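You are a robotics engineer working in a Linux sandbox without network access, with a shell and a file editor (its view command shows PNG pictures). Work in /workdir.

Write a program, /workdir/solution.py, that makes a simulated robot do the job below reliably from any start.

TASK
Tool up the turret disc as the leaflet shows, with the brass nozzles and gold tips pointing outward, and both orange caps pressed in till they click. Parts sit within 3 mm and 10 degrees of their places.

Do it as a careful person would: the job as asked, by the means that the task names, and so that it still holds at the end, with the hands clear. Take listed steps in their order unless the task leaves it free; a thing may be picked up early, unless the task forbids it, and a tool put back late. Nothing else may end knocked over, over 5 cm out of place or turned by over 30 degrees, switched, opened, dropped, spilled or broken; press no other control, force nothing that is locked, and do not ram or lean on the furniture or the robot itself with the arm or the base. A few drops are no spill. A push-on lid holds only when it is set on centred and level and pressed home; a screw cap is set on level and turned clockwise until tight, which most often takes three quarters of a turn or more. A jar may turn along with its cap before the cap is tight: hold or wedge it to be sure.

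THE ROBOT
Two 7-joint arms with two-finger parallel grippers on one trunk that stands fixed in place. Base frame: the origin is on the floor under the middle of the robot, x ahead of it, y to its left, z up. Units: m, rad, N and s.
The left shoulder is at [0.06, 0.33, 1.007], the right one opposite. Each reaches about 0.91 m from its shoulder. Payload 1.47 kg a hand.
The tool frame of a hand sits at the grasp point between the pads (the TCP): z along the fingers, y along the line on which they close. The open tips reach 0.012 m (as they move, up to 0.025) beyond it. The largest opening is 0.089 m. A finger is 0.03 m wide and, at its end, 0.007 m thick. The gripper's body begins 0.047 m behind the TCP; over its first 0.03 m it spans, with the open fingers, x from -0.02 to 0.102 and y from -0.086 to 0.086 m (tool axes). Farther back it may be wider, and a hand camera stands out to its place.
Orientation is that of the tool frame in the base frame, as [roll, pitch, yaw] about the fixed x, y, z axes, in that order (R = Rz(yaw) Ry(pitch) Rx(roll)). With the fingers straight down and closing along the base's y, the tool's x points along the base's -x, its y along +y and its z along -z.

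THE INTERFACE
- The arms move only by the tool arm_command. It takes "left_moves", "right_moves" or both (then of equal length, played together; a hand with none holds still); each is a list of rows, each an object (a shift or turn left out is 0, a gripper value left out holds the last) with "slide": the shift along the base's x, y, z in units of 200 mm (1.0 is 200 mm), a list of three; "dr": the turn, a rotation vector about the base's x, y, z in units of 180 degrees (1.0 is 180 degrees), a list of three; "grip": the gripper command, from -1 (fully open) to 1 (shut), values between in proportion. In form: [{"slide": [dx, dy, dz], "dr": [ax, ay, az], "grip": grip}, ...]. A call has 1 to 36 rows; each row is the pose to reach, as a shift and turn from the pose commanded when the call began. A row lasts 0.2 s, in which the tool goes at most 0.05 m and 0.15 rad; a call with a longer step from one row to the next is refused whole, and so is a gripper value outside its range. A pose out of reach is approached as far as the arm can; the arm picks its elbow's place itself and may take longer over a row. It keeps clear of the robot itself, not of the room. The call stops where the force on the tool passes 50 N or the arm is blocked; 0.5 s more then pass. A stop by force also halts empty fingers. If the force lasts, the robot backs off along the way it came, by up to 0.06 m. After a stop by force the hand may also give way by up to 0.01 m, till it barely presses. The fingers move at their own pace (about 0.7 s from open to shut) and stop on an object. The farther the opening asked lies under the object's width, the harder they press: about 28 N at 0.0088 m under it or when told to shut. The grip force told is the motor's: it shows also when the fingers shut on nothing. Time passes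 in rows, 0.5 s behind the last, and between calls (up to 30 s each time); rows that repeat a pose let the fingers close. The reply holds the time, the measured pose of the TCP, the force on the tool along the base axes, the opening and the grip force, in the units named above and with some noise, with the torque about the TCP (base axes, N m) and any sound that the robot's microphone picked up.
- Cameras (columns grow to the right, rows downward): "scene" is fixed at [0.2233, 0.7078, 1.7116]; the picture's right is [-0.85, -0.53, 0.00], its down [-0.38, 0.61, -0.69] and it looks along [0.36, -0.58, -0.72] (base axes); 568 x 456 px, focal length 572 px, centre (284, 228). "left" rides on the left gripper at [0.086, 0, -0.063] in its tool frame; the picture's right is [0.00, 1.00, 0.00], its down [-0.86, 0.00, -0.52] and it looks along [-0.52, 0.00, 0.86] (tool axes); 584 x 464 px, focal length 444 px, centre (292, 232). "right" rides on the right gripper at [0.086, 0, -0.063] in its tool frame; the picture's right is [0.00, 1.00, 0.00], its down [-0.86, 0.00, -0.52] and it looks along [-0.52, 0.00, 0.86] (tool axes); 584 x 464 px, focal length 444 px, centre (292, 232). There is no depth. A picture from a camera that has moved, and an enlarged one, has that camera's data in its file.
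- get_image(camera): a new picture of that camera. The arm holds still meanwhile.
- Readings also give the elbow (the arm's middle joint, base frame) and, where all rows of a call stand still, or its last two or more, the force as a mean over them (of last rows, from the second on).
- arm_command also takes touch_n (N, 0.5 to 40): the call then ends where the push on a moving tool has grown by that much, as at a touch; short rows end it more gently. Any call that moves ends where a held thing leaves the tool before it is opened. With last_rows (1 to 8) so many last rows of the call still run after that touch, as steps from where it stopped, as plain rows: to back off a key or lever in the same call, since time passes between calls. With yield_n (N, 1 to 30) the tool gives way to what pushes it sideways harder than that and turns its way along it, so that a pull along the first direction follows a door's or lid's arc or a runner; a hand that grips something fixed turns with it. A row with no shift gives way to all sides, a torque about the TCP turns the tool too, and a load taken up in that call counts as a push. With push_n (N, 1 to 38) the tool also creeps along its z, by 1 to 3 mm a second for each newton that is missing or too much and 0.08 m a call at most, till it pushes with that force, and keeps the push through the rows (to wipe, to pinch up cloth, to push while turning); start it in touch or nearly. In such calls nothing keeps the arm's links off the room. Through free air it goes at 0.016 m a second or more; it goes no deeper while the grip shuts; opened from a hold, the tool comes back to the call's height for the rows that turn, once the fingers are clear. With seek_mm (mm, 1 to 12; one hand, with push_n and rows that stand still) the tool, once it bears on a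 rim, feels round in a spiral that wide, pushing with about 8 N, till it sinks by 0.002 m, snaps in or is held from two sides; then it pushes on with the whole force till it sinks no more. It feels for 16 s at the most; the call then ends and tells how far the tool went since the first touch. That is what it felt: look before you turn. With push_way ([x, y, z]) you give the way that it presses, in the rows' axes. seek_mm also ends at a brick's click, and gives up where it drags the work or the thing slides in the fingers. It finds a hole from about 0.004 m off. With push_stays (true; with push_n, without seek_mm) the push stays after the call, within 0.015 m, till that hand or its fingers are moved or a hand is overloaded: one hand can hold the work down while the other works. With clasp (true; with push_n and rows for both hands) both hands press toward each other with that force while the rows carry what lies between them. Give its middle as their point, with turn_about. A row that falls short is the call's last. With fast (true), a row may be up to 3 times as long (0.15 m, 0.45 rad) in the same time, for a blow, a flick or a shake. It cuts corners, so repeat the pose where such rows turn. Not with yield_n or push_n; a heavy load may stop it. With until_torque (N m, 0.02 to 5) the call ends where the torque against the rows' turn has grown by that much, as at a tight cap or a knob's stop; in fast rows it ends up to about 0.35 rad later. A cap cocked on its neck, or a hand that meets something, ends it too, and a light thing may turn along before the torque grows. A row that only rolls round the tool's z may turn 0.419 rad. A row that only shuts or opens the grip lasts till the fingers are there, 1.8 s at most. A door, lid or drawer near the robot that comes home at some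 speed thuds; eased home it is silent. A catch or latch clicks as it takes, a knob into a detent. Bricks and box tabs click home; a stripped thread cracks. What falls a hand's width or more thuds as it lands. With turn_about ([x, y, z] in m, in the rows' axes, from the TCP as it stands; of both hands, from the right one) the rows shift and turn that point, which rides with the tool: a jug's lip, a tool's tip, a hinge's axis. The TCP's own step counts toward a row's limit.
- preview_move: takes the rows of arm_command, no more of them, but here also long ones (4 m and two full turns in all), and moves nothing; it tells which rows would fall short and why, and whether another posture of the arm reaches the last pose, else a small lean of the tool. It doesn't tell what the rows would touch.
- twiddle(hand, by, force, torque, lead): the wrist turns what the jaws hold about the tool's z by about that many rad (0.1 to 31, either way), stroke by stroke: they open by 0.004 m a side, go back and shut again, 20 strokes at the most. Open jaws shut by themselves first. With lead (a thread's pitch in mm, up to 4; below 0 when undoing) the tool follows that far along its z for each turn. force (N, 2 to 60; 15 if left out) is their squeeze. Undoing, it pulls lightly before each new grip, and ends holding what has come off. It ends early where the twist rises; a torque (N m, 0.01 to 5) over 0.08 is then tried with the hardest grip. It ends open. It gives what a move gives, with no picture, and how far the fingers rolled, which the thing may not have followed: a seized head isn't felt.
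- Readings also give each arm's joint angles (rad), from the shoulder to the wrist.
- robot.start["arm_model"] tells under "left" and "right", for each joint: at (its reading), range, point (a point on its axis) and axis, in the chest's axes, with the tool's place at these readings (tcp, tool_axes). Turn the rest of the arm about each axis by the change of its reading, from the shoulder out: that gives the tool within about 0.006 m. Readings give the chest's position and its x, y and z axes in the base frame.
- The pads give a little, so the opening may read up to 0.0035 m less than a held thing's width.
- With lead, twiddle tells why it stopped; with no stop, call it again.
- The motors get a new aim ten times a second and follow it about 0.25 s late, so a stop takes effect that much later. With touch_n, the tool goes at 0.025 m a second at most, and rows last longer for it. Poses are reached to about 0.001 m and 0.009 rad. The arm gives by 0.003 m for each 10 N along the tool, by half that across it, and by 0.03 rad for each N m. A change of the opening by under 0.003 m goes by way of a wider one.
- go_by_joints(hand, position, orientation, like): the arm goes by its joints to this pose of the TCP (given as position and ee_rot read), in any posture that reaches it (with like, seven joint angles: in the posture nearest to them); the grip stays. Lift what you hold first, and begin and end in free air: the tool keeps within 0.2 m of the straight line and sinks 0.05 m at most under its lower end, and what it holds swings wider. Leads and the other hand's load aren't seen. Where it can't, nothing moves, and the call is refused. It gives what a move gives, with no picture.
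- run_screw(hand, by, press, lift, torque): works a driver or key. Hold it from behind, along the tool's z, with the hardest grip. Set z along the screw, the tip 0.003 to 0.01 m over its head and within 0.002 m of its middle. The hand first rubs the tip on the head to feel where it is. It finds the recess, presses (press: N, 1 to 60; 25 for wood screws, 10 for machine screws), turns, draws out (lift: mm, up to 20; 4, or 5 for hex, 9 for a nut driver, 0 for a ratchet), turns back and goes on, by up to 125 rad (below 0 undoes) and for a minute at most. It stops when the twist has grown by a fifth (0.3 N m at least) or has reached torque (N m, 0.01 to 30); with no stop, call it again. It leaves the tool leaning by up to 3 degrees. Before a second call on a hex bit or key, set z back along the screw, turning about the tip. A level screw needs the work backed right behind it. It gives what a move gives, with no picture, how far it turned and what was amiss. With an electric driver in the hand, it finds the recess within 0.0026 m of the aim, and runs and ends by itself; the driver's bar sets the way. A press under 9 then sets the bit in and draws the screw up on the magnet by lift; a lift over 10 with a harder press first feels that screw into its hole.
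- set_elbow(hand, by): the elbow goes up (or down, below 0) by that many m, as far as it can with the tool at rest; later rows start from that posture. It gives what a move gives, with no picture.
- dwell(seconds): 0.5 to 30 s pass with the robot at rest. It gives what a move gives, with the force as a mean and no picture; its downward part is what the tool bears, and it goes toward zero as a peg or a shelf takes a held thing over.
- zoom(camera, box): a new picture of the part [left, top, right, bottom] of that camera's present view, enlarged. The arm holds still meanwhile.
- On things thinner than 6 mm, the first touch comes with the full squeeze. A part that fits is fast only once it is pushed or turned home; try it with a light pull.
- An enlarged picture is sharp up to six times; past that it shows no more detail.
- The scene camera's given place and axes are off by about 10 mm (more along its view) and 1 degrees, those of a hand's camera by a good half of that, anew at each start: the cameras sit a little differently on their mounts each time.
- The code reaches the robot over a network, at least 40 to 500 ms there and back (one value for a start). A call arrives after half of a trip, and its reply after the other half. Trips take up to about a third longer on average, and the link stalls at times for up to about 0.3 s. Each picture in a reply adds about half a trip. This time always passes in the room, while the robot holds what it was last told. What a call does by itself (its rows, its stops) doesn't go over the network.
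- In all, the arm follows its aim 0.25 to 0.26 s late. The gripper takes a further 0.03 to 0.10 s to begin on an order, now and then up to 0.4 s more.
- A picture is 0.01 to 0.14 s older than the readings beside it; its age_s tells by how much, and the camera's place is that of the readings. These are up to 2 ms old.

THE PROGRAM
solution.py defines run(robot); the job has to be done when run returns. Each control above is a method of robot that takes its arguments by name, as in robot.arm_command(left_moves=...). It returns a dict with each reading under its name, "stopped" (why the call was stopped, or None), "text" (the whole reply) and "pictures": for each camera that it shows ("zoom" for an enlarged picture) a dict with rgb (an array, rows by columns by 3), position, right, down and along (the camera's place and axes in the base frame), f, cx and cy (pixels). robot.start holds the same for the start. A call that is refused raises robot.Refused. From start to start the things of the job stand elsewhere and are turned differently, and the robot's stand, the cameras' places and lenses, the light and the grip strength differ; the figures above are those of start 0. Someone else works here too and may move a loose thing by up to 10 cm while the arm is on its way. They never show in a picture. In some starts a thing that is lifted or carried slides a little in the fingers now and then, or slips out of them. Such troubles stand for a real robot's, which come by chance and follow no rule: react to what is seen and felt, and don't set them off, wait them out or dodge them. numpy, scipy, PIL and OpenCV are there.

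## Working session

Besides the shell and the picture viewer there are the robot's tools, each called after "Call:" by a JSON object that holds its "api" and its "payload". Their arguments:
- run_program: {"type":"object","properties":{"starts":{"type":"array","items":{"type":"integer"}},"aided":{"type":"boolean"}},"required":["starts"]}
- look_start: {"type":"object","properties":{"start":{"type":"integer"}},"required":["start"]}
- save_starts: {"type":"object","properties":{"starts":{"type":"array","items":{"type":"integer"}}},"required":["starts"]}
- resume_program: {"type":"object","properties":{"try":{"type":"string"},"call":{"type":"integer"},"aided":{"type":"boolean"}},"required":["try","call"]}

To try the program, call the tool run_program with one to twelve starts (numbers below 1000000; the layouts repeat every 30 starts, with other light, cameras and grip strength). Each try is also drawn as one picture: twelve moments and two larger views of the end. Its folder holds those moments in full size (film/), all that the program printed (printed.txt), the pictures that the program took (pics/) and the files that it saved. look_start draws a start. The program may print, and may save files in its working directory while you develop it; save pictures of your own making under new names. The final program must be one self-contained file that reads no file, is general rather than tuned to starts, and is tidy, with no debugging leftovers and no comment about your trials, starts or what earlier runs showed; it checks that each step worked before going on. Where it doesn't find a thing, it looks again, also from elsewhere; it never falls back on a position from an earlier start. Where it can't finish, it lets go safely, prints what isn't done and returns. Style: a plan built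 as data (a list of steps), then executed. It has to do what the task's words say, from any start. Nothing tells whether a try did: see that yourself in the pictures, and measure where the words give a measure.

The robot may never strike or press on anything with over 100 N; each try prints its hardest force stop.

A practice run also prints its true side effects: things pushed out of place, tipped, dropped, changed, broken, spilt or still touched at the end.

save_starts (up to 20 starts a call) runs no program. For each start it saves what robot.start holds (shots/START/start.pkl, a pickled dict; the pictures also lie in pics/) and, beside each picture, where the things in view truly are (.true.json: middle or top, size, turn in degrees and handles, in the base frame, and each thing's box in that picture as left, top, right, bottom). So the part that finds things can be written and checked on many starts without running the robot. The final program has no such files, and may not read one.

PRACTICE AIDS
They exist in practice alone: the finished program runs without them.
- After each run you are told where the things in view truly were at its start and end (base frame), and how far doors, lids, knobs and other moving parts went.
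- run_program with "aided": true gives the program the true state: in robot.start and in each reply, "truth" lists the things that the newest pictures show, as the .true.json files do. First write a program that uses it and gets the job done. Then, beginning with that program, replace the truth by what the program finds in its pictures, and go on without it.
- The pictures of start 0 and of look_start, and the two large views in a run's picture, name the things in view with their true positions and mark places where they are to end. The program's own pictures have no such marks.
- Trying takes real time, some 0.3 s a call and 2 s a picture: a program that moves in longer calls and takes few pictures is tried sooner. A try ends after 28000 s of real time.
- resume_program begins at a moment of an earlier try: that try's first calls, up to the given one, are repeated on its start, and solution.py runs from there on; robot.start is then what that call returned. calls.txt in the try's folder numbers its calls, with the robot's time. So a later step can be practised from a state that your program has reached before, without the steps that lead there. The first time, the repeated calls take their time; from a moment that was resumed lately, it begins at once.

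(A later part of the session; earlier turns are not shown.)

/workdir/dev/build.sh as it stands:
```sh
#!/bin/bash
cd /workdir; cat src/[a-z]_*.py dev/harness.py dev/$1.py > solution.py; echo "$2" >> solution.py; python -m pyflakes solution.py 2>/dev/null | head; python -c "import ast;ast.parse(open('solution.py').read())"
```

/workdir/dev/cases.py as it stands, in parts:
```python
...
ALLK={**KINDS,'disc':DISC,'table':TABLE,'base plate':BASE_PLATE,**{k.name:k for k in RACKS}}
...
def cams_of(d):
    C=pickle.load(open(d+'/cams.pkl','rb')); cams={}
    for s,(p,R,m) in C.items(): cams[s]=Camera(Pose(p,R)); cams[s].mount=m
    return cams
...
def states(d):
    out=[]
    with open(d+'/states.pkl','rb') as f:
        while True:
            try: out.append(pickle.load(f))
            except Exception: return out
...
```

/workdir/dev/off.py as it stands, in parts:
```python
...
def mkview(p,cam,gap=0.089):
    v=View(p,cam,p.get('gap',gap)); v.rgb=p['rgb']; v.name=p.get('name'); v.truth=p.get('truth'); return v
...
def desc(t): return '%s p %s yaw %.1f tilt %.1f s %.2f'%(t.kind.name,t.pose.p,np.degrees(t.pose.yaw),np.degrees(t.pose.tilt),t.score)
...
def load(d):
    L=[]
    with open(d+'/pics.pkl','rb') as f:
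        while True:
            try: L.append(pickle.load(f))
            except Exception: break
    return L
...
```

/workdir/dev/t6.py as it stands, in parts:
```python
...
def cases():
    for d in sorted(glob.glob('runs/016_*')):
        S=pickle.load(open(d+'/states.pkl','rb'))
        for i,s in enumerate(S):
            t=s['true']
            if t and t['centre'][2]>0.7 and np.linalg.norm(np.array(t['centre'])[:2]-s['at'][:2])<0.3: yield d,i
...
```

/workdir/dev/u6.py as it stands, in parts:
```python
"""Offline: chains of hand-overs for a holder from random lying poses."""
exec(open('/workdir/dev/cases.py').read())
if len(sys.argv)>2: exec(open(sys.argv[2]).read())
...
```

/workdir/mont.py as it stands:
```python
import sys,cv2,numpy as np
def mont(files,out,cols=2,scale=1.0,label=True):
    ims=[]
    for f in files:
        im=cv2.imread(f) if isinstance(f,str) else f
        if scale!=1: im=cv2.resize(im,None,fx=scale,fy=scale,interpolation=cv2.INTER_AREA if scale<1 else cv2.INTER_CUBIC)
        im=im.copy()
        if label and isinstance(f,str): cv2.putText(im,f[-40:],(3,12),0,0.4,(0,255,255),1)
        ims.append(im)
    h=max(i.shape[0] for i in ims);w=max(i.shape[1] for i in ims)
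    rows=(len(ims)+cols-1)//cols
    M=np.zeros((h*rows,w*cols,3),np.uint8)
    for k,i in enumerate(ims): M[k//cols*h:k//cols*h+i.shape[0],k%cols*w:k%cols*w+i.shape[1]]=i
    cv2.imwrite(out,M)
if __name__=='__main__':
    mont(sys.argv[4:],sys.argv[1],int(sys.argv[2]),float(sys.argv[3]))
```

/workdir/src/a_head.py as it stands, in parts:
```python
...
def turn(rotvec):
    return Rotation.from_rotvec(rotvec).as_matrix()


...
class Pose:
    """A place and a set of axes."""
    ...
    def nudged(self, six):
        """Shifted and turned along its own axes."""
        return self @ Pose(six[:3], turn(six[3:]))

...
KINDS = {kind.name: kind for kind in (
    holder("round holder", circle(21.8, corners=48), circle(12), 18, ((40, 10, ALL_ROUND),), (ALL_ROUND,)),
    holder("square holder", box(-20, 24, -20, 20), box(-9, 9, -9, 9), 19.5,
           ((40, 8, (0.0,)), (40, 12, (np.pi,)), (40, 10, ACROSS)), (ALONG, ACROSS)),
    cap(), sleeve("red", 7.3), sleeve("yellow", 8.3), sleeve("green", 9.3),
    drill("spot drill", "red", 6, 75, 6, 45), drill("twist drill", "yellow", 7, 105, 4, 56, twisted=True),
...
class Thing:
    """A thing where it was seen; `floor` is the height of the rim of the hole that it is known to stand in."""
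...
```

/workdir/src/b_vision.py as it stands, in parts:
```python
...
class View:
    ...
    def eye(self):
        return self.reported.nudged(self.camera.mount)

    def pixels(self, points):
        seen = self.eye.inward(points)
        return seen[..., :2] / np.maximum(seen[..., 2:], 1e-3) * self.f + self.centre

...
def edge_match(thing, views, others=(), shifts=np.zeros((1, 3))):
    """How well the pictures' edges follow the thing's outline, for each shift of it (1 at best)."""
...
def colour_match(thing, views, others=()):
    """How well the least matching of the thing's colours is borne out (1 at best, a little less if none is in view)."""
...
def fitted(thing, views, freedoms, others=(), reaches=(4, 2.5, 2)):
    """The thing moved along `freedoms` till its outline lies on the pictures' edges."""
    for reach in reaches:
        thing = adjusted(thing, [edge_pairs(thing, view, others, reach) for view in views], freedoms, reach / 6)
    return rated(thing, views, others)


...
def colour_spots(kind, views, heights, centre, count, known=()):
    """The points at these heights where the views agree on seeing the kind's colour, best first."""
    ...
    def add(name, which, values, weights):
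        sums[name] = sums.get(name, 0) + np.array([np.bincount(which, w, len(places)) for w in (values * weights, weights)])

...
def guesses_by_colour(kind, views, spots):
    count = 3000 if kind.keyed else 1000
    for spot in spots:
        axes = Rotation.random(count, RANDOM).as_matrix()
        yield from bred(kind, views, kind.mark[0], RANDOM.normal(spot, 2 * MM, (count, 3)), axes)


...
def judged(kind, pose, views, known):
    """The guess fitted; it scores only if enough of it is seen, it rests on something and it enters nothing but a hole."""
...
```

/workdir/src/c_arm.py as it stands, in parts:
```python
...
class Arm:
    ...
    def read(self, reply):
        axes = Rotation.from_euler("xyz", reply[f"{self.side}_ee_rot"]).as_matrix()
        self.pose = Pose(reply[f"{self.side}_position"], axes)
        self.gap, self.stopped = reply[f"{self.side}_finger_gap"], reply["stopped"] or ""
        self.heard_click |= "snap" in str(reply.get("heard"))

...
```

```bash
cd /workdir; cat > dev/ends.py <<'E'
import sys,glob
from PIL import Image, ImageDraw
dirs=sys.argv[2:]
W,H=390,310
cols=4
ims=[]
for d in dirs:
    fs=sorted(glob.glob(d+'/pics/*_right.png')+glob.glob(d+'/pics/*_left.png'), key=lambda f:int(f.split('/')[-1].split('_')[0]))
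    for f in (fs[-3],fs[-2]):
        im=Image.open(f).convert('RGB').crop((60,40,524,410)).resize((W,H),Image.LANCZOS)
        ImageDraw.Draw(im).text((4,4),d.split('/')[-1]+' '+f.split('/')[-1],fill=(255,255,0))
        ims.append(im)
rows=(len(ims)+cols-1)//cols
M=Image.new('RGB',(W*cols,H*rows))
for i,im in enumerate(ims): M.paste(im,((i%cols)*W,(i//cols)*H))
M.save(sys.argv[1])
E
python dev/ends.py pics/ends_a.png runs/031_start100 runs/031_start108 runs/031_start98 runs/031_start102
```

```text
(no output)
```

View /workdir/pics/ends_a.png

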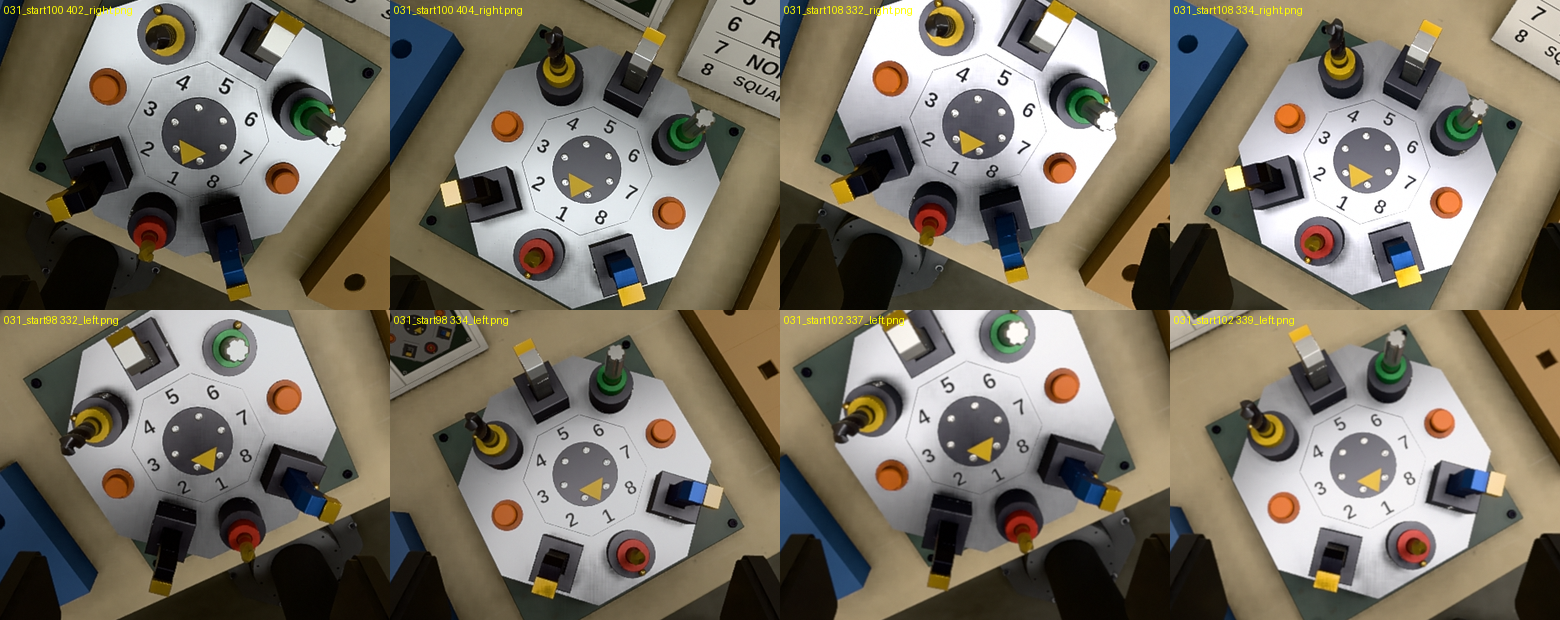

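```bash
cd /workdir; cp solution.py dev/final_v7.py; mkdir -p dev/src_v7; cp src/*.py dev/src_v7/; cat dev/e15.py; wc -l dev/harness.py; cat dev/harness.py
```

```text
DROP=0.45; CENTRES=5; ONLY=None
def run(robot):
    global SPY
    import time
    robot=SPY=_Spy(robot); job=Job(robot); plan=make_plan()
    rng=np.random.default_rng(int(abs(robot.start['left_position'][0])*1e4+robot.start['pictures']['scene']['f']*100)+SEED)
    job.survey()
    note('disc',job.disc); _pk.dump({a.side:(a.camera.on_hand.p,a.camera.on_hand.R,a.camera.mount) for a in job.arms},open('cams.pkl','wb'))
    note('missing',[k.name for k in KINDS.values() if job.missing(k)])
    todo=set(); seat=job.seat; adv=job.advance; sf=open('states.pkl','wb'); pts=job.places_to_search; gr=job.go_round; armed=[]
    def gr2(arm,goal,opening=None):
        if armed and job.hold and job.hold.arm is arm: robot.drop_rows=int(rng.integers(1,17)); note('FORCED',armed.pop())
        try: gr(arm,goal,opening)
        finally: robot.drop_rows=None
    def seat2(step,home):
        if step in todo: todo.remove(step); armed.append(step)
        seat(step,home)
    def adv2(step):
        h=job.hold
        _pk.dump(dict(step=str(step),call=robot.calls,pic=robot.n,things=[(x.kind.name,x.pose.p,x.pose.R,x.floor) for x in job.things],hold=h and (h.arm.side,h.load.pose.p,h.load.pose.R,h.gap,h.known)),sf); sf.flush()
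        try: return adv(step)
        except (Retry,GiveUp,robot.Refused) as e: note('EXC',type(e).__name__,e); raise
    job.seat=seat2; job.advance=adv2; job.go_round=gr2; job.places_to_search=lambda:pts()[:CENTRES]; bad=set(); t0=time.time()
    for step in plan:
        if step.station in bad or (ONLY and step.kind.stage not in ONLY): continue
        robot.tag=step.kind.name.replace(' ','_')+str(step.station); note('STEP',step,'%.0f'%(time.time()-t0))
        if rng.random()<DROP: todo.add(step)
        try: job.carry_out(step)
        except GiveUp as e:
            print('GIVEUP',step,e); bad.add(step.station)
            if job.hold: job.put_aside()
            if job.missing(step.kind)>0 or any(not t.in_hole for t in job.loose): job.fixtures[step]=Thing(step.kind,upright([2,len(bad),0]))
            job.loose=[t for t in job.loose if t.in_hole]
    robot.tag='end'; note('STEP','check'); n=len(job.mounted); job.check(); print('mounted',n,'checked',len(job.mounted)); job.withdraw()
55 dev/harness.py


import pickle as _pk
class _Spy:
    def __init__(s,robot):
        s._r=robot; s.start=robot.start; s.Refused=robot.Refused; s.n=0; s.last=robot.start; s.truth=None
        s.pf=open('pics.pkl','wb'); s.lf=open('log.txt','w'); s.tag=''; s.calls=0; s.drop_rows=None
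    def log(s,*a): print(*a,file=s.lf,flush=True)
    def __getattr__(s,name):
        f=getattr(s._r,name)
        def g(**k):
            r=inject(s,name,f,k) if name=='arm_command' and s.drop_rows is not None and len(k)==1 else f(**k); s.calls+=1
            if 'time' in r and 'left_position' in r:
                s.last=r; side='left' if 'left_moves' in k else 'right' if 'right_moves' in k else k.get('hand','left')
                o={a:b for a,b in k.items() if not a.endswith('_moves') and a not in('position','orientation','like','hand')}
                s.log('  #%d %.1f %s %s n=%d %s p %s F %s gap %.4f q %s'%(s.calls,r['time'],name[:6],side[0],len(k.get(side+'_moves',[])),o or '',r[side+'_position'],r[side+'_force'],r[side+'_finger_gap'],np.round(r[side+'_joint angles'],2).tolist()),(r['stopped'] or '')[:70],r.get('heard') or '')
            for key,p in (r.get('pictures') or {}).items():
                cam=k.get('camera',key)
                s.truth=r.get('truth')
                _pk.dump(dict(p,side=cam,truth=s.truth,gap=s.last.get(cam+'_finger_gap'),name='%03d_%s'%(s.n,s.tag),call=s.calls),s.pf); s.pf.flush()
                s.log('  #%d pic %03d %s'%(s.calls,s.n,cam)); s.n+=1
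            return r
        return g
np.set_printoptions(precision=4,suppress=True,linewidth=200)
def desc(t): return '%s p %s yaw %.1f tilt %.1f s %.2f'%(t.kind.name,t.pose.p,np.degrees(t.pose.yaw),np.degrees(t.pose.tilt),t.score)
SPY=None
def true_near(t):
    if not(SPY and SPY.truth and t.kind.stage): return []
    m=t.pose.outward(t.kind.shape.middle-[0,0,0.0035*(t.kind.stage=='holder')])
    T=sorted([x for x in SPY.truth if t.kind.name in x['name']],key=lambda x:np.linalg.norm(np.array(x['centre'])-m))
    return ['TRUE',((np.array(T[0]['centre'])-m)*1e3).round(1),T[0]['yaw'],T[0]['tilt'],'(%.0f %.0f)'%(np.degrees(t.pose.yaw),np.degrees(t.pose.tilt))] if T else ['TRUE none']
def note(tag,*a):
    out=[]
    if len(a)==2 and isinstance(a[0],Thing):
        d=a[1].pose.inverse()@a[0].pose
        out=['d',((a[0].pose.p-a[1].pose.p)*1e3).round(1),'rot',np.degrees(a[1].pose.R@rotvec(d.R)).round(1),'s %.2f'%a[0].score]
        out+=true_near(a[0])
    elif tag=='errand' and a[1]:
        e=a[1]; out=['=====',a[0],e.arm.side,e.part.pose.p,'tilt %.0f head %.0f lean %.0f glean %.0f spare %.0f gcost %.1f w %.1f'%(*np.degrees([e.part.pose.tilt,e.stance.heading,steepness(e.stance),e.grip.lean]),e.spare*1e3,e.grip.cost,e.grip.width*1e3)]
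    else: out=[(x*1e3).round(1) if isinstance(x,np.ndarray) else desc(x)+' '+' '.join(map(str,true_near(x))) if isinstance(x,Thing) else x for x in a]
    (SPY.log if SPY else print)(tag,*out)
_look=Arm.look
def _look2(s):
    v=_look(s)
    if SPY: SPY.hand=v.hand
    return v
Arm.look=_look2
def inject(robot,name,f,k):
    """Dev only: lets the held part fall at a random row of a long move."""
    side='left' if 'left_moves' in k else 'right'; rows=k[side+'_moves']; n=robot.drop_rows
    if n>=len(rows): robot.drop_rows-=len(rows); return f(**k)
    robot.drop_rows=None; gap=robot.last[side+'_finger_gap']
    rows=[dict(r) for r in rows[:n+3]]; rows[n]['grip']=1-2*(gap+0.008)/WIDEST
    rows+=[dict(rows[-1],grip=rows[n]['grip'])]*2+[dict(rows[-1],grip=1.0)]*2
    r=dict(f(**{side+'_moves':rows})); r['stopped']='stopped: the held thing left the tool (forced)'; return r
```

```bash
cd /workdir; python - <<'E'
s=open('dev/e15.py').read()
s=s.replace("        h=job.hold\n","        h=job.hold\n        if not h and step not in nudged and any(not t.in_hole and t.kind is step.kind for t in job.loose): nudged.add(step); job.hemmed_in=True\n")
s=s.replace("todo=set();","todo=set(); nudged=set();")
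s=s.replace("if step.station in bad or","if step.station in bad or step.station not in STATIONS or")
open('dev/e19.py','w').write(s)
E
dev/build.sh e19 "SEED=2; DROP=0.8; STATIONS=(1,2,3)"
```

```text
(no output)
```

Call:
{"api": "run_program", "payload": {"starts": [120,121,122,123], "aided": true}}

```text
start 120: the program ran to its end; ended at 1299 s after 338 calls; force stops 0; side effects: tu holder on the floor; picture: runs/032_start120/film.png
truly, at the start (base frame, m): round holder middle [0.598, 0.4, 0.781], turned 180.0 degrees; square holder middle [0.598, 0.318, 0.781], turned -90.0 degrees; round holder middle [0.598, 0.24, 0.781], turned 90.0 degrees; square holder middle [0.681, 0.4, 0.781], turned 180.0 degrees; round holder middle [0.683, 0.32, 0.781], turned 0.0 degrees; square holder middle [0.681, 0.24, 0.781], turned 180.0 degrees; red sleeve middle [0.585, -0.32, 0.768], turned -90.0 degrees; spot drill middle [0.755, -0.245, 0.785], turned -90.0 degrees; yellow sleeve middle [0.585, -0.395, 0.768], turned -90.0 degrees; twist drill middle [0.755, -0.32, 0.8], turned -90.0 degrees; green sleeve middle [0.585, -0.245, 0.768], turned -90.0 degrees; reamer middle [0.755, -0.395, 0.793], turned -90.0 degrees; roughing tool middle [0.663, -0.395, 0.79], turned 180.0 degrees; finishing tool middle [0.663, -0.245, 0.79], turned 180.0 degrees; chamfering tool middle [0.663, -0.32, 0.79], turned 180.0 degrees; blanking cap middle [0.8, 0.355, 0.762], turned 180.0 degrees
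truly, at the end (base frame, m): round holder middle [0.236, -0.141, 0.033], turned 134.0 degrees; square holder middle [0.598, 0.318, 0.781], turned -90.0 degrees; round holder middle [0.598, 0.24, 0.781], turned 90.0 degrees; square holder middle [0.595, 0.065, 0.797], turned 135.0 degrees; round holder middle [0.683, 0.32, 0.781], turned 0.0 degrees; square holder middle [0.681, 0.24, 0.781], turned 180.0 degrees; red sleeve middle [0.585, -0.32, 0.768], turned -90.0 degrees; spot drill middle [0.755, -0.245, 0.785], turned -90.0 degrees; yellow sleeve middle [0.585, -0.395, 0.768], turned -90.0 degrees; twist drill middle [0.755, -0.32, 0.8], turned -90.0 degrees; green sleeve middle [0.585, -0.245, 0.768], turned -90.0 degrees; reamer middle [0.755, -0.395, 0.793], turned -90.0 degrees; roughing tool middle [0.592, 0.067, 0.846], turned 135.0 degrees; finishing tool middle [0.663, -0.245, 0.79], turned 180.0 degrees; chamfering tool middle [0.663, -0.32, 0.79], turned 180.0 degrees; blanking cap middle [0.8, 0.355, 0.762], turned 180.0 degrees
round holder at station 1: the left arm did not get there (stopped: the held thing left the tool (forced))
GIVEUP round holder at station 1 the round holder was not found
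square holder at station 2: the left arm did not get there (stopped: the held thing left the tool (forced))
cap at station 3: the left arm did not get there (stopped: the held thing left the tool (forced))
roughing tool at station 2: the right arm did not get there (stopped: the held thing left the tool (forced))
mounted 3 checked 3

start 121: the program ran to its end; ended at 1257 s after 297 calls; force stops 0; side effects: tu holder on the floor; tu holder on the floor; picture: runs/032_start121/film.png
truly, at the start (base frame, m): round holder middle [0.598, 0.4, 0.781], turned 180.0 degrees; square holder middle [0.598, 0.318, 0.781], turned -90.0 degrees; round holder middle [0.598, 0.24, 0.781], turned 90.0 degrees; square holder middle [0.681, 0.4, 0.781], turned 180.0 degrees; round holder middle [0.683, 0.32, 0.781], turned 0.0 degrees; square holder middle [0.681, 0.24, 0.781], turned 180.0 degrees; red sleeve middle [0.585, -0.32, 0.768], turned -90.0 degrees; spot drill middle [0.755, -0.245, 0.785], turned -90.0 degrees; yellow sleeve middle [0.585, -0.395, 0.768], turned -90.0 degrees; twist drill middle [0.755, -0.32, 0.8], turned -90.0 degrees; green sleeve middle [0.585, -0.245, 0.768], turned -90.0 degrees; reamer middle [0.755, -0.395, 0.793], turned -90.0 degrees; roughing tool middle [0.663, -0.395, 0.79], turned 180.0 degrees; finishing tool middle [0.663, -0.245, 0.79], turned 180.0 degrees; chamfering tool middle [0.663, -0.32, 0.79], turned 180.0 degrees; blanking cap middle [0.8, 0.355, 0.762], turned 180.0 degrees
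truly, at the end (base frame, m): round holder middle [0.536, 0.056, 0.022], turned 151.0 degrees; square holder middle [0.598, 0.318, 0.781], turned -90.0 degrees; round holder middle [0.598, 0.24, 0.781], turned 90.0 degrees; round holder middle [0.683, 0.32, 0.781], turned 0.0 degrees; square holder middle [0.681, 0.24, 0.781], turned 180.0 degrees; red sleeve middle [0.585, -0.32, 0.768], turned -90.0 degrees; spot drill middle [0.755, -0.245, 0.785], turned -90.0 degrees; yellow sleeve middle [0.585, -0.395, 0.768], turned -90.0 degrees; twist drill middle [0.755, -0.32, 0.8], turned -90.0 degrees; green sleeve middle [0.585, -0.245, 0.768], turned -90.0 degrees; reamer middle [0.755, -0.395, 0.793], turned -90.0 degrees; roughing tool middle [0.663, -0.395, 0.79], turned 180.0 degrees; finishing tool middle [0.663, -0.245, 0.79], turned 180.0 degrees; chamfering tool middle [0.663, -0.32, 0.79], turned 180.0 degrees; blanking cap middle [0.8, 0.355, 0.762], turned 180.0 degrees; blanking cap middle [0.66, 0.09, 0.798], turned -125.0 degrees
round holder at station 1: the left arm did not get there (stopped: the held thing left the tool (forced))
GIVEUP round holder at station 1 the round holder was not found
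square holder at station 2: the left arm did not get there (stopped: the held thing left the tool (forced))
GIVEUP square holder at station 2 the square holder was not found
cap at station 3: the left arm did not get there (stopped: the held thing left the tool (forced))
mounted 1 checked 1

start 122: the program ran to its end; ended at 1049 s after 290 calls; force stops 0; side effects: tu sleeve on the floor; picture: runs/032_start122/film.png
truly, at the start (base frame, m): round holder middle [0.598, 0.4, 0.781], turned 180.0 degrees; square holder middle [0.598, 0.318, 0.781], turned -90.0 degrees; round holder middle [0.598, 0.24, 0.781], turned 90.0 degrees; square holder middle [0.681, 0.4, 0.781], turned 180.0 degrees; round holder middle [0.683, 0.32, 0.781], turned 0.0 degrees; square holder middle [0.681, 0.24, 0.781], turned 180.0 degrees; red sleeve middle [0.585, -0.32, 0.768], turned -90.0 degrees; spot drill middle [0.755, -0.245, 0.785], turned -90.0 degrees; yellow sleeve middle [0.585, -0.395, 0.768], turned -90.0 degrees; twist drill middle [0.755, -0.32, 0.8], turned -90.0 degrees; green sleeve middle [0.585, -0.245, 0.768], turned -90.0 degrees; reamer middle [0.755, -0.395, 0.793], turned -90.0 degrees; roughing tool middle [0.663, -0.395, 0.79], turned 180.0 degrees; finishing tool middle [0.663, -0.245, 0.79], turned 180.0 degrees; chamfering tool middle [0.663, -0.32, 0.79], turned 180.0 degrees; blanking cap middle [0.8, 0.355, 0.762], turned 180.0 degrees
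truly, at the end (base frame, m): round holder middle [0.57, 0.0, 0.797], turned -180.0 degrees; square holder middle [0.598, 0.318, 0.781], turned -90.0 degrees; round holder middle [0.598, 0.24, 0.781], turned 90.0 degrees; square holder middle [0.681, 0.4, 0.781], turned 180.0 degrees; round holder middle [0.683, 0.32, 0.781], turned 0.0 degrees; square holder middle [0.595, 0.065, 0.797], turned 136.0 degrees; spot drill middle [0.755, -0.245, 0.785], turned -90.0 degrees; yellow sleeve middle [0.585, -0.395, 0.768], turned -90.0 degrees; twist drill middle [0.755, -0.32, 0.8], turned -90.0 degrees; green sleeve middle [0.585, -0.245, 0.768], turned -90.0 degrees; reamer middle [0.755, -0.395, 0.793], turned -90.0 degrees; roughing tool middle [0.592, 0.068, 0.846], turned 135.0 degrees; finishing tool middle [0.663, -0.245, 0.79], turned 180.0 degrees; chamfering tool middle [0.663, -0.32, 0.79], turned 180.0 degrees; blanking cap middle [0.8, 0.355, 0.762], turned 180.0 degrees; blanking cap middle [0.66, 0.09, 0.798], turned 139.0 degrees
red sleeve at station 1: the right arm did not get there (stopped: the held thing left the tool (forced))
GIVEUP red sleeve at station 1 the red sleeve was not found
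roughing tool at station 2: the right arm did not get there (stopped: the held thing left the tool (forced))
mounted 4 checked 4

start 123: the program ran to its end; ended at 2291 s after 583 calls; force stops 0; side effects: none; picture: runs/032_start123/film.png
truly, at the start (base frame, m): round holder middle [0.597, 0.4, 0.781], turned -180.0 degrees; square holder middle [0.597, 0.318, 0.781], turned -90.0 degrees; round holder middle [0.598, 0.24, 0.781], turned 90.0 degrees; square holder middle [0.68, 0.4, 0.781], turned -180.0 degrees; round holder middle [0.682, 0.32, 0.781], turned 0.0 degrees; square holder middle [0.68, 0.24, 0.781], turned -180.0 degrees; red sleeve middle [0.585, -0.32, 0.768], turned -90.0 degrees; spot drill middle [0.755, -0.245, 0.785], turned -90.0 degrees; yellow sleeve middle [0.585, -0.395, 0.768], turned -90.0 degrees; twist drill middle [0.755, -0.32, 0.8], turned -90.0 degrees; green sleeve middle [0.585, -0.245, 0.768], turned -90.0 degrees; reamer middle [0.755, -0.395, 0.793], turned -90.0 degrees; roughing tool middle [0.663, -0.395, 0.79], turned -180.0 degrees; finishing tool middle [0.663, -0.245, 0.79], turned -180.0 degrees; chamfering tool middle [0.663, -0.32, 0.79], turned -180.0 degrees; blanking cap middle [0.8, 0.355, 0.762], turned 180.0 degrees
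truly, at the end (base frame, m): round holder middle [0.57, 0.0, 0.797], turned 174.0 degrees; square holder middle [0.598, 0.32, 0.781], turned -86.0 degrees; round holder middle [0.598, 0.238, 0.781], turned 89.0 degrees; square holder middle [0.68, 0.4, 0.781], turned -180.0 degrees; round holder middle [0.683, 0.321, 0.781], turned 1.0 degrees; square holder middle [0.595, 0.065, 0.797], turned 134.0 degrees; red sleeve middle [0.585, -0.277, 0.79], turned 56.0 degrees; spot drill middle [0.755, -0.245, 0.785], turned -90.0 degrees; yellow sleeve middle [0.585, -0.395, 0.768], turned -90.0 degrees; twist drill middle [0.755, -0.32, 0.8], turned -90.0 degrees; green sleeve middle [0.585, -0.245, 0.768], turned -90.0 degrees; reamer middle [0.755, -0.395, 0.793], turned -90.0 degrees; roughing tool middle [0.592, 0.069, 0.846], turned 134.0 degrees; finishing tool middle [0.664, -0.244, 0.79], turned 178.0 degrees; chamfering tool middle [0.664, -0.32, 0.79], turned 180.0 degrees; blanking cap middle [0.8, 0.355, 0.762], turned 180.0 degrees
round holder at station 1: the left arm did not get there (stopped: the held thing left the tool (forced))
round holder at station 1: it did not go in
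round holder at station 1: it did not go in
square holder at station 2: the left arm did not get there (out of reach)
square holder at station 2: the left arm did not get there (stopped: the held thing left the tool (forced))
cap at station 3: the left arm did not get there (stopped: the held thing left the tool (forced))
red sleeve at station 1: the right arm did not get there (stopped: the held thing left the tool (forced))
GIVEUP red sleeve at station 1 the red sleeve was not found
roughing tool at station 2: the right arm did not get there (stopped: the held thing left the tool (forced))
mounted 4 checked 4
```

```bash
cd /workdir; for s in 120 121 122 123; do echo "== $s"; grep -v '^  #' runs/032_start$s/log.txt | grep -E 'STEP|FORCED|nudge|stray close|EXC' | cut -c1-190; grep -B0 -A2 FORCED runs/032_start$s/log.txt | grep '#' | cut -c1-110; done
```

```text
== 120
STEP round holder at station 1 0
FORCED round holder at station 1
EXC Retry the left arm did not get there (stopped: the held thing left the tool (forced))
EXC GiveUp the round holder was not found
STEP square holder at station 2 389
FORCED square holder at station 2
EXC Retry the left arm did not get there (stopped: the held thing left the tool (forced))
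stray close square holder p [0.7073 0.1599 0.8058] yaw 173.1 tilt 178.4 s 0.45 TRUE [0.4 1.  0.2] 173.0 180 (173 178)
nudge left [695.3 164.9 831. ] [-938.   346.7    0. ]
stray close square holder p [0.7062 0.1605 0.8066] yaw 172.9 tilt 178.6 s 0.48 TRUE [ 0.3  0.6 -0.5] 173.0 180 (173 179)
STEP cap at station 3 915
FORCED cap at station 3
EXC Retry the left arm did not get there (stopped: the held thing left the tool (forced))
stray close cap p [0.6695 0.1063 0.7949] yaw 32.4 tilt 0.5 s 0.82 TRUE [130.4 248.7 -46.9] 180.0 0 (32 1)
nudge left [661.1 113.3 848. ] [-772.1  635.5    0. ]
stray close cap p [0.5961 0.1534 0.7455] yaw -69.4 tilt 53.5 s 0.65 TRUE [214.3 205.7   8.2] 180.0 0 (-69 53)
STEP roughing tool at station 2 1173
FORCED roughing tool at station 2
EXC Retry the right arm did not get there (stopped: the held thing left the tool (forced))
STEP check
  #57 211.1 arm_co l n=23  p [0.5819, 0.1784, 0.9034] F [0.0, -0.9, -0.4] gap 0.0002 q [0.01, 0.17, 0.3, 2.12,
  #117 505.1 arm_co l n=21  p [0.6031, 0.1131, 0.9051] F [-0.5, -0.2, -0.5] gap 0.0000 q [-0.07, 0.32, 0.47, 1
  #222 904.8 arm_co l n=15  p [0.6593, 0.0914, 0.8615] F [0.5, -0.6, -0.3] gap 0.0000 q [-0.12, 0.57, 0.54, 1.
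  #303 1188.9 arm_co r n=24  p [0.6774, -0.394, 0.9243] F [0.3, -0.2, 0.0] gap 0.0000 q [-0.28, 0.37, 0.18, 1.
== 121
STEP round holder at station 1 0
FORCED round holder at station 1
EXC Retry the left arm did not get there (stopped: the held thing left the tool (forced))
EXC GiveUp the round holder was not found
STEP square holder at station 2 403
FORCED square holder at station 2
EXC Retry the left arm did not get there (stopped: the held thing left the tool (forced))
EXC GiveUp the square holder was not found
STEP cap at station 3 825
FORCED cap at station 3
EXC Retry the left arm did not get there (stopped: the held thing left the tool (forced))
stray close cap p [0.7801 0.1567 0.7463] yaw 56.5 tilt 56.4 s 0.58 TRUE [ 11.8 206.7   8. ] 180.0 0 (57 56)
nudge left [773.  158.1 789.7] [-701.   713.1    0. ]
stray close cap p [0.7829 0.1593 0.7459] yaw 174.3 tilt 56.9 s 0.62 TRUE [ 20.3 207.    8.5] 180.0 0 (174 57)
STEP check
  #57 217.4 arm_co l n=23  p [0.5909, 0.3301, 0.9038] F [1.0, -0.6, 0.1] gap 0.0000 q [-0.21, 0.12, 0.22, 2.18
  #111 498.3 arm_co l n=21  p [0.6414, 0.2513, 0.9064] F [0.3, -0.2, 0.0] gap 0.0001 q [-0.16, 0.3, 0.3, 1.92,
  #166 785.6 arm_co l n=14  p [0.716, 0.1702, 0.8641] F [0.6, 0.2, -0.4] gap 0.0002 q [-0.02, 0.61, 0.31, 1.65
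== 122
STEP round holder at station 1 0
STEP square holder at station 2 51
STEP cap at station 3 72
STEP red sleeve at station 1 94
FORCED red sleeve at station 1
EXC Retry the right arm did not get there (stopped: the held thing left the tool (forced))
stray close red sleeve p [0.6537 0.0794 0.8262] yaw 9.1 tilt 155.0 s 0.35 TRUE [-443.5  689.6 -796.8] 131.0 81 (9 155)
EXC GiveUp the red sleeve was not found
STEP roughing tool at station 2 317
FORCED roughing tool at station 2
EXC Retry the right arm did not get there (stopped: the held thing left the tool (forced))
stray close roughing tool p [ 0.5768 -0.1583  0.7491] yaw 75.5 tilt 89.0 s 0.67 TRUE [-1.5  0.3 -1.5] 76.0 90 (75 89)
nudge left [ 533.6 -141.2  783.3] [-251.8 -967.8    0. ]
stray close roughing tool p [ 0.5681 -0.1922  0.7496] yaw 75.5 tilt 89.4 s 0.67 TRUE [-0.8  0.3 -1. ] 76.0 90 (75 89)
STEP check
  #99 343.2 arm_co r n=21  p [0.5761, -0.1197, 0.9129] F [-0.9, -0.2, 0.4] gap 0.0002 q [-0.01, 0.2, 0.42, 2.0
  #167 578.3 arm_co r n=24  p [0.6178, -0.037, 0.9446] F [0.1, -0.1, 0.1] gap 0.0000 q [0.42, 0.5, 0.18, 1.47,
== 123
STEP round holder at station 1 0
FORCED round holder at station 1
EXC Retry the left arm did not get there (stopped: the held thing left the tool (forced))
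stray close round holder p [0.5996 0.3284 0.8206] yaw -171.9 tilt 80.1 s 0.64 TRUE [-0.  -0.5  0.7] -171.0 80 (-172 80)
nudge left [606.1 296.1 875.9] [-197.5  980.3    0. ]
stray close round holder p [0.6016 0.3285 0.821 ] yaw -171.9 tilt 82.1 s 0.63 TRUE [-0.3  0.5  0.5] -171.0 83 (-172 82)
EXC Retry it did not go in
EXC Retry it did not go in
STEP square holder at station 2 659
stray close square holder p [0.5974 0.3212 0.7477] yaw -86.5 tilt 0.5 s 0.75 TRUE [0.3 0.6 0.2] -86.0 0 (-86 1)
nudge left [595.9 321.8 809.3] [-628.7  777.6    0. ]
EXC Retry the left arm did not get there (out of reach)
FORCED square holder at station 2
EXC Retry the left arm did not get there (stopped: the held thing left the tool (forced))
stray close square holder p [0.6783 0.2343 0.798 ] yaw 178.7 tilt 88.1 s 0.60 TRUE [-0.  -1.3  0.9] 179.0 90 (179 88)
STEP cap at station 3 1303
FORCED cap at station 3
EXC Retry the left arm did not get there (stopped: the held thing left the tool (forced))
stray close cap p [0.6887 0.183  0.7684] yaw -173.9 tilt 177.5 s 0.73 TRUE [111.4 171.4   7.6] 180.0 0 (-174 177)
nudge left [677.9 181.1 793.7] [-973.4 -228.9    0. ]
stray close cap p [0.657  0.1764 0.7682] yaw -68.5 tilt 176.0 s 0.76 TRUE [143.5 177.8   7.8] 180.0 0 (-68 176)
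STEP red sleeve at station 1 1708
FORCED red sleeve at station 1
EXC Retry the right arm did not get there (stopped: the held thing left the tool (forced))
EXC GiveUp the red sleeve was not found
STEP roughing tool at station 2 1948
FORCED roughing tool at station 2
EXC Retry the right arm did not get there (stopped: the held thing left the tool (forced))
stray close roughing tool p [ 0.6385 -0.2175  0.7815] yaw -97.2 tilt 105.9 s 0.70 TRUE [0.2 0.7 1.4] -88.0 106 (-97 106)
nudge right [ 647.8 -178.3  807.1] [999.3  36.1   0. ]
stray close roughing tool p [ 0.6664 -0.2135  0.7806] yaw -94.3 tilt 105.2 s 0.65 TRUE [-0.1  0.5  1.8] -89.0 105 (-94 105)
STEP check
  #57 219.7 arm_co l n=23  p [0.5825, 0.2205, 0.9051] F [-0.5, -0.1, -0.7] gap 0.0000 q [-0.06, 0.13, 0.28, 2.
  #237 1022.4 arm_co l n=14  p [0.6606, 0.2027, 0.884] F [-0.2, 0.5, -0.6] gap 0.0000 q [-0.16, 0.44, 0.42, 1.
  #318 1309.5 arm_co l n=15  p [0.6619, 0.0974, 0.8628] F [-0.1, 0.2, 0.5] gap 0.0000 q [-0.12, 0.56, 0.52, 1.
  #421 1679.7 arm_co r n=21  p [0.5836, -0.2961, 0.9138] F [-0.1, -0.2, 1.1] gap 0.0001 q [-0.24, 0.08, 0.31, 
  #475 1884.5 arm_co r n=24  p [0.6475, -0.2269, 0.9448] F [-0.4, 0.6, 0.4] gap 0.0001 q [0.05, 0.3, 0.17, 1.8
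```

```bash
cd /workdir; awk '/STEP red sleeve/,/STEP roughing/' runs/032_start123/log.txt | grep -E -v 'arm_co|go_by' | cut -c1-170 | head -60; cat dev/cases.py | head -40
```

```text
STEP red sleeve at station 1 1708
errand ===== red sleeve at station 1 right [ 0.5848 -0.3197  0.7492] tilt 0 head 0 lean 15 glean 15 spare 22 gcost 0.0 w 27.9
  #416 pic 128 right
hover d [ 0.4 -0.5 -0.1] rot [0. 0. 0.] s 0.92 TRUE [-0.2  0.3  0.9] -90.0 0 (0 0)
FORCED red sleeve at station 1
EXC Retry the right arm did not get there (stopped: the held thing left the tool (forced))
  #422 1682.4 dwell l n=0 {'seconds': 2} p [0.4997, 0.3802, 1.0525] F [-0.5, 0.0, 0.1] gap 0.0884 q [-0.33, -0.39, 0.17, 2.28, 0.15, 0.9, -0.23]  
  #424 pic 129 right
  #426 pic 130 right
  #428 pic 131 right
  #430 pic 132 right
slab tool block p [ 0.6701 -0.3204  0.7392] yaw -0.2 tilt 0.0 s 0.65 
stray [ 620.3 -296.   779.2] red sleeve p [ 0.6131 -0.3137  0.8561] yaw -138.8 tilt 174.1 s 0.00 TRUE [-11.6  37.5 -48.2] 50.0 180 (-139 174)
  #433 pic 133 right
  #435 pic 134 right
  #437 pic 135 right
  #439 pic 136 right
stray [ 620.3 -199.9  779.2] red sleeve p [ 0.6977 -0.3923  0.7898] yaw -86.3 tilt 92.2 s 0.07 TRUE [-78.7 115.3   0.9] 50.0 180 (-86 92)
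  #442 pic 137 right
  #444 pic 138 right
  #446 pic 139 right
  #448 pic 140 right
stray [ 620.3 -399.9  779.2] red sleeve p [ 0.6012 -0.3305  0.8082] yaw -53.1 tilt 13.5 s 0.00 TRUE [ -3.6  55.1 -35.7] 50.0 180 (-53 13)
  #451 pic 141 right
  #453 pic 142 right
  #455 pic 143 right
  #457 pic 144 right
stray [ 810.3 -199.9  779.2] red sleeve p [ 0.5866 -0.3197  0.7726] yaw -19.0 tilt 166.0 s 0.07 TRUE [18.5 40.2 34.9] 50.0 180 (-19 166)
  #460 pic 145 right
  #462 pic 146 right
  #464 pic 147 right
  #466 pic 148 right
stray [ 810.3 -399.9  779.2] red sleeve p [ 0.5776 -0.3162  0.7525] yaw -48.7 tilt 32.8 s 0.07 TRUE [15.1 43.4 22.4] 50.0 180 (-49 33)
EXC GiveUp the red sleeve was not found
STEP roughing tool at station 2 1948
exec(open('/workdir/dev/off.py').read())
import re, multiprocessing as mp
cv2.setNumThreads(1)
ALLK={**KINDS,'disc':DISC,'table':TABLE,'base plate':BASE_PLATE,**{k.name:k for k in RACKS}}
FURN=[Thing(ALLK[n],upright([*c,0.74])) for n,c in [('table',(0.66,0)),('holder tray',(0.64,0.32)),('cap tray',(0.8,0.32)),('tool block',(0.67,-0.32)),('base plate',(0.66,0))]]
def cams_of(d):
    C=pickle.load(open(d+'/cams.pkl','rb')); cams={}
    for s,(p,R,m) in C.items(): cams[s]=Camera(Pose(p,R)); cams[s].mount=m
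    return cams
def old_cases():
    return [r for r in pickle.load(open('/workdir/dev/fallen.pkl','rb')) if r[2]]
def old_setup(d,i):
    d='/workdir/'+d
    S=pickle.load(open(d+'/states.pkl','rb')); s=S[i]; L=load(d); C=pickle.load(open(d+'/cams.pkl','rb'))
    cams={k:Camera(ON_HAND) for k in C}
    for k in C: cams[k].mount=C[k][2]
    V=[mkview(p,cams[p['side']]) for p in L[s['first']:s['first']+4]]
    known=[Thing(ALLK.get(n,DISC),Pose(p,R),f) for n,p,R,f in s['things']]+FURN
    return s,V,known
def old_kind(c): return pickle.load(open('/workdir/'+c[0]+'/states.pkl','rb'))[c[1]]['kind']
def states(d):
    out=[]
    with open(d+'/states.pkl','rb') as f:
        while True:
            try: out.append(pickle.load(f))
            except Exception: return out
def events(d,tag):
    """log lines with this tag, with the number of the last picture and the state before"""
    S=states(d); last=None
    for l in open(d+'/log.txt'):
        m=re.search(r'pic (\d+)',l)
        if m: last=int(m[1])
        if l.startswith(tag):
            s=([S[0]]+[x for x in S if x["pic"]<=last])[-1]
            yield l.strip(),last,s,[Thing(ALLK[n],Pose(p,R),f) for n,p,R,f in s['things']]
```

```bash
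cd /workdir; export OMP_NUM_THREADS=1; cat dev/off.py | head -30; cat > dev/v1.py <<'E'
exec(open('/workdir/dev/cases.py').read())
d='/workdir/runs/032_start123'
L=load(d); cams=cams_of(d)
V=[mkview(p,cams[p['side']]) for p in L[129:133]]
S=states(d)
for s in S:
    if s['step'].startswith('red sleeve'): print(s['pic'],[(n,np.round(p,3).tolist()) for n,p,R,f in s['things'] if 'sleeve' in n or 'block' in n])
s=[x for x in S if x['pic']<=129][-1]
known=[Thing(ALLK[n],Pose(p,R),f) for n,p,R,f in s['things']]
kind=KINDS['red sleeve']
table=0.7392; centre=np.array([.6203,-.296,.7792])
print(colour_spots(kind,V,table+np.arange(0.004,0.17,0.005),centre,10,known))
t=judged(kind,Pose([0.585,-0.277,0.808],turn([np.pi,0,0])),V,known); print(t.pose.p,t.score)
t=fitted(Thing(kind,Pose([0.585,-0.277,0.808],turn([np.pi,0,0]))),V,np.eye(6),known); print(t.pose.p,t.score,edge_match(t,V,known),colour_match(t,V,known))
from PIL import Image
M=Image.new('RGB',(1200,300))
for i,(p,v) in enumerate(zip(L[129:133],V)):
    c=v.pixels(np.array([0.585,-0.277,0.79])).astype(int)
    M.paste(Image.fromarray(np.asarray(p['rgb'])).crop((c[0]-75,c[1]-75,c[0]+75,c[1]+75)).resize((300,300),Image.LANCZOS),(300*i,0))
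M.save('/workdir/pics/v1.png')
E
python dev/v1.py
```

```text
import sys,pickle,time,glob
sys.path.insert(0,'/workdir')
from mont import mont
for f in sorted(glob.glob('/workdir/src/[a-z]_*.py')): exec(compile(open(f).read(),f,'exec'))
np.set_printoptions(precision=4,suppress=True,linewidth=200)
def mkview(p,cam,gap=0.089):
    v=View(p,cam,p.get('gap',gap)); v.rgb=p['rgb']; v.name=p.get('name'); v.truth=p.get('truth'); return v
def draw(v,things,scale=2,others=(),crop=None):
    im=cv2.resize(v.rgb[...,::-1],None,fx=scale,fy=scale,interpolation=cv2.INTER_CUBIC)
    for t in things:
        for u in v.outline(t,[o for o in others if o is not t])[1]:
            c=np.round((u+.5)*scale-.5).astype(int); im[c[1]-1:c[1]+1,c[0]-1:c[0]+1]=(255,0,255)
    if crop:
        c=(v.pixels(things[0].middle)*scale).astype(int); im=cv2.getRectSubPix(im,(crop,crop),(float(c[0]),float(c[1])))
    return im
def desc(t): return '%s p %s yaw %.1f tilt %.1f s %.2f'%(t.kind.name,t.pose.p,np.degrees(t.pose.yaw),np.degrees(t.pose.tilt),t.score)
ON_HAND=Pose([0.086, 0, -0.063], Rotation.from_matrix(np.array([[0, -0.856, -0.517], [1, 0, 0], [0, -0.517, 0.856]])).as_matrix())
def load(d):
    L=[]
    with open(d+'/pics.pkl','rb') as f:
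        while True:
            try: L.append(pickle.load(f))
            except Exception: break
    return L
TRUE={'round holder':[(0.5978,0.40,180),(0.5978,0.24,90),(0.6826,0.32,0)],'square holder':[(0.5978,0.32,-90),(0.6826,0.24,180),(0.6826,0.40,180)],'cap':[(0.8,0.285,0),(0.8,0.355,0)],
'red sleeve':[(0.585,-0.32,0)],'yellow sleeve':[(0.585,-0.395,0)],'green sleeve':[(0.585,-0.245,0)],'spot drill':[(0.755,-0.245,0)],'twist drill':[(0.755,-0.32,0)],'reamer':[(0.755,-0.395,0)],
'roughing tool':[(0.67,-0.395,180)],'finishing tool':[(0.67,-0.245,180)],'chamfering tool':[(0.67,-0.32,180)]}
def true_things(): return [Thing(KINDS[k],upright([x,y,0.74+KINDS[k].racked[0]],np.radians(a)),0.74+sum(KINDS[k].racked)) for k in TRUE for x,y,a in TRUE[k]]
128 [('tool block', [0.67, -0.32, 0.739]), ('yellow sleeve', [0.585, -0.395, 0.749]), ('green sleeve', [0.585, -0.244, 0.749]), ('red sleeve', [0.585, -0.32, 0.749])]
129 [('tool block', [0.67, -0.32, 0.739]), ('yellow sleeve', [0.585, -0.395, 0.749]), ('green sleeve', [0.585, -0.244, 0.749])]
129 [('tool block', [0.67, -0.32, 0.739]), ('yellow sleeve', [0.585, -0.395, 0.749]), ('green sleeve', [0.585, -0.244, 0.749])]
[[ 0.5943 -0.29    0.8182]
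 [ 0.6063 -0.316   0.8282]
 [ 0.6583 -0.282   0.9032]]
[ 0.5847 -0.2773  0.8072] -0.015094977866465494
[ 0.585  -0.2775  0.8074] -0.017417582092477256 [-0.0441] 0.3952941
```

View /workdir/pics/v1.png

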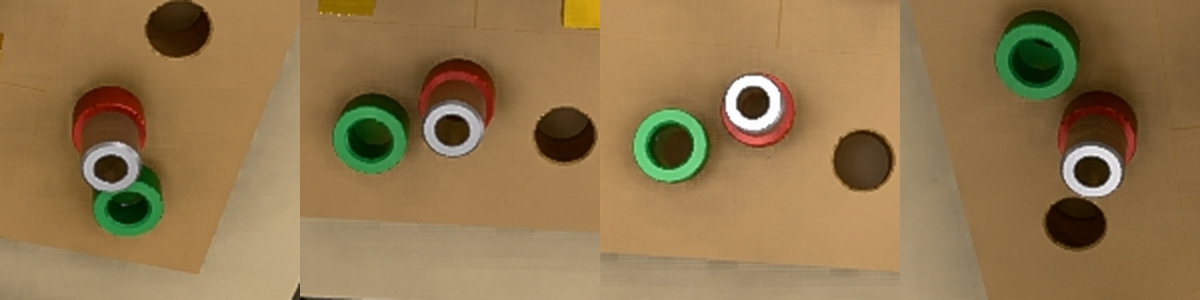

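```bash
cd /workdir; export OMP_NUM_THREADS=1; cat > dev/v2.py <<'E'
exec(open('/workdir/dev/cases.py').read())
d='/workdir/runs/032_start123'
L=load(d); cams=cams_of(d); S=states(d)
s=[x for x in S if x['pic']<=129][-1]
known=[Thing(ALLK[n],Pose(p,R),f) for n,p,R,f in s['things']]
kind=KINDS['red sleeve']; table=0.7392
for a,centre in ((129,[.6203,-.296,.7792]),(133,[.6203,-.2,.7792]),(137,[.6203,-.4,.7792])):
    centre=np.array(centre)
    V=[mkview(p,cams[p['side']]) for p in L[a:a+4]]
    sp=colour_spots(kind,V,table+np.arange(0.004,0.17,0.005),centre,10,[k for k in known if k.kind.stage])
    print(sp[:4])
    for g in guesses_by_colour(kind,V,sp[:1]): print('  ',desc(judged(kind,g,V,known)))
    print('true',desc(judged(kind,Pose([0.600,-0.2765,0.808],turn([np.pi,0,0])),V,known)))
E
python dev/v2.py; ls dev/*.py | tr '\n' ' '; grep -l find_stray dev/*.py | tr '\n' ' '
```

```text
[[ 0.6003 -0.278   0.7582]
 [ 0.5783 -0.322   0.7682]
 [ 0.5943 -0.29    0.8182]
 [ 0.6063 -0.316   0.8282]]
   red sleeve p [ 0.6014 -0.2777  0.8056] yaw -153.6 tilt 178.8 s 0.77
   red sleeve p [ 0.6    -0.2808  0.8017] yaw -128.0 tilt 172.0 s 0.55
   red sleeve p [ 0.6011 -0.2753  0.8017] yaw -51.9 tilt 176.2 s 0.58
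   red sleeve p [ 0.6004 -0.2809  0.7955] yaw 149.3 tilt 170.8 s 0.24
true red sleeve p [ 0.6003 -0.2776  0.8065] yaw -6.0 tilt 178.2 s 0.75
[[ 0.6023 -0.278   0.7632]
 [ 0.5783 -0.322   0.7682]
 [ 0.5903 -0.26    0.8382]
 [ 0.6103 -0.298   0.8282]]
   red sleeve p [ 0.6004 -0.2771  0.8063] yaw -41.3 tilt 177.7 s 0.74
   red sleeve p [ 0.6001 -0.2776  0.8033] yaw -76.4 tilt 178.9 s 0.66
   red sleeve p [ 0.6009 -0.2783  0.806 ] yaw -36.9 tilt 178.6 s 0.76
   red sleeve p [ 0.6003 -0.2775  0.8031] yaw 160.8 tilt 179.7 s 0.66
true red sleeve p [ 0.6001 -0.2775  0.8071] yaw -3.7 tilt 178.4 s 0.75
[[ 0.6043 -0.28    0.7682]
 [ 0.5783 -0.322   0.7682]
 [ 0.6083 -0.34    0.8332]]
   red sleeve p [ 0.6021 -0.2779  0.8069] yaw 121.3 tilt 178.7 s 0.78
   red sleeve p [ 0.6019 -0.2777  0.8065] yaw -164.4 tilt 178.8 s 0.78
   red sleeve p [ 0.602  -0.2776  0.8065] yaw -166.2 tilt 179.1 s 0.78
   red sleeve p [ 0.6019 -0.2776  0.8063] yaw 3.6 tilt 179.2 s 0.79
true red sleeve p [ 0.601  -0.2773  0.8069] yaw -15.7 tilt 178.1 s 0.75
dev/base.py dev/c1.py dev/c2.py dev/c3.py dev/c4.py dev/c5.py dev/c6.py dev/cal1.py dev/cases.py dev/e1.py dev/e10.py dev/e11.py dev/e12.py dev/e13.py dev/e14.py dev/e15.py dev/e16.py dev/e17.py dev/e18.py dev/e19.py dev/e2.py dev/e3.py dev/e4.py dev/e5.py dev/e6.py dev/e7.py dev/e8.py dev/e9.py dev/ed.py dev/ends.py dev/fall.py dev/final.py dev/final_v7.py dev/harness.py dev/meas.py dev/mkres.py dev/off.py dev/old_job.py dev/prof.py dev/r1.py dev/s1.py dev/st1.py dev/t1.py dev/t2.py dev/t3.py dev/t4.py dev/t5.py dev/t6.py dev/t7.py dev/t8.py dev/u1.py dev/u2.py dev/u3.py dev/u4.py dev/u5.py dev/u6.py dev/u7.py dev/v1.py dev/v2.py dev/vis.py dev/final_v7.py dev/r1.py 
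```

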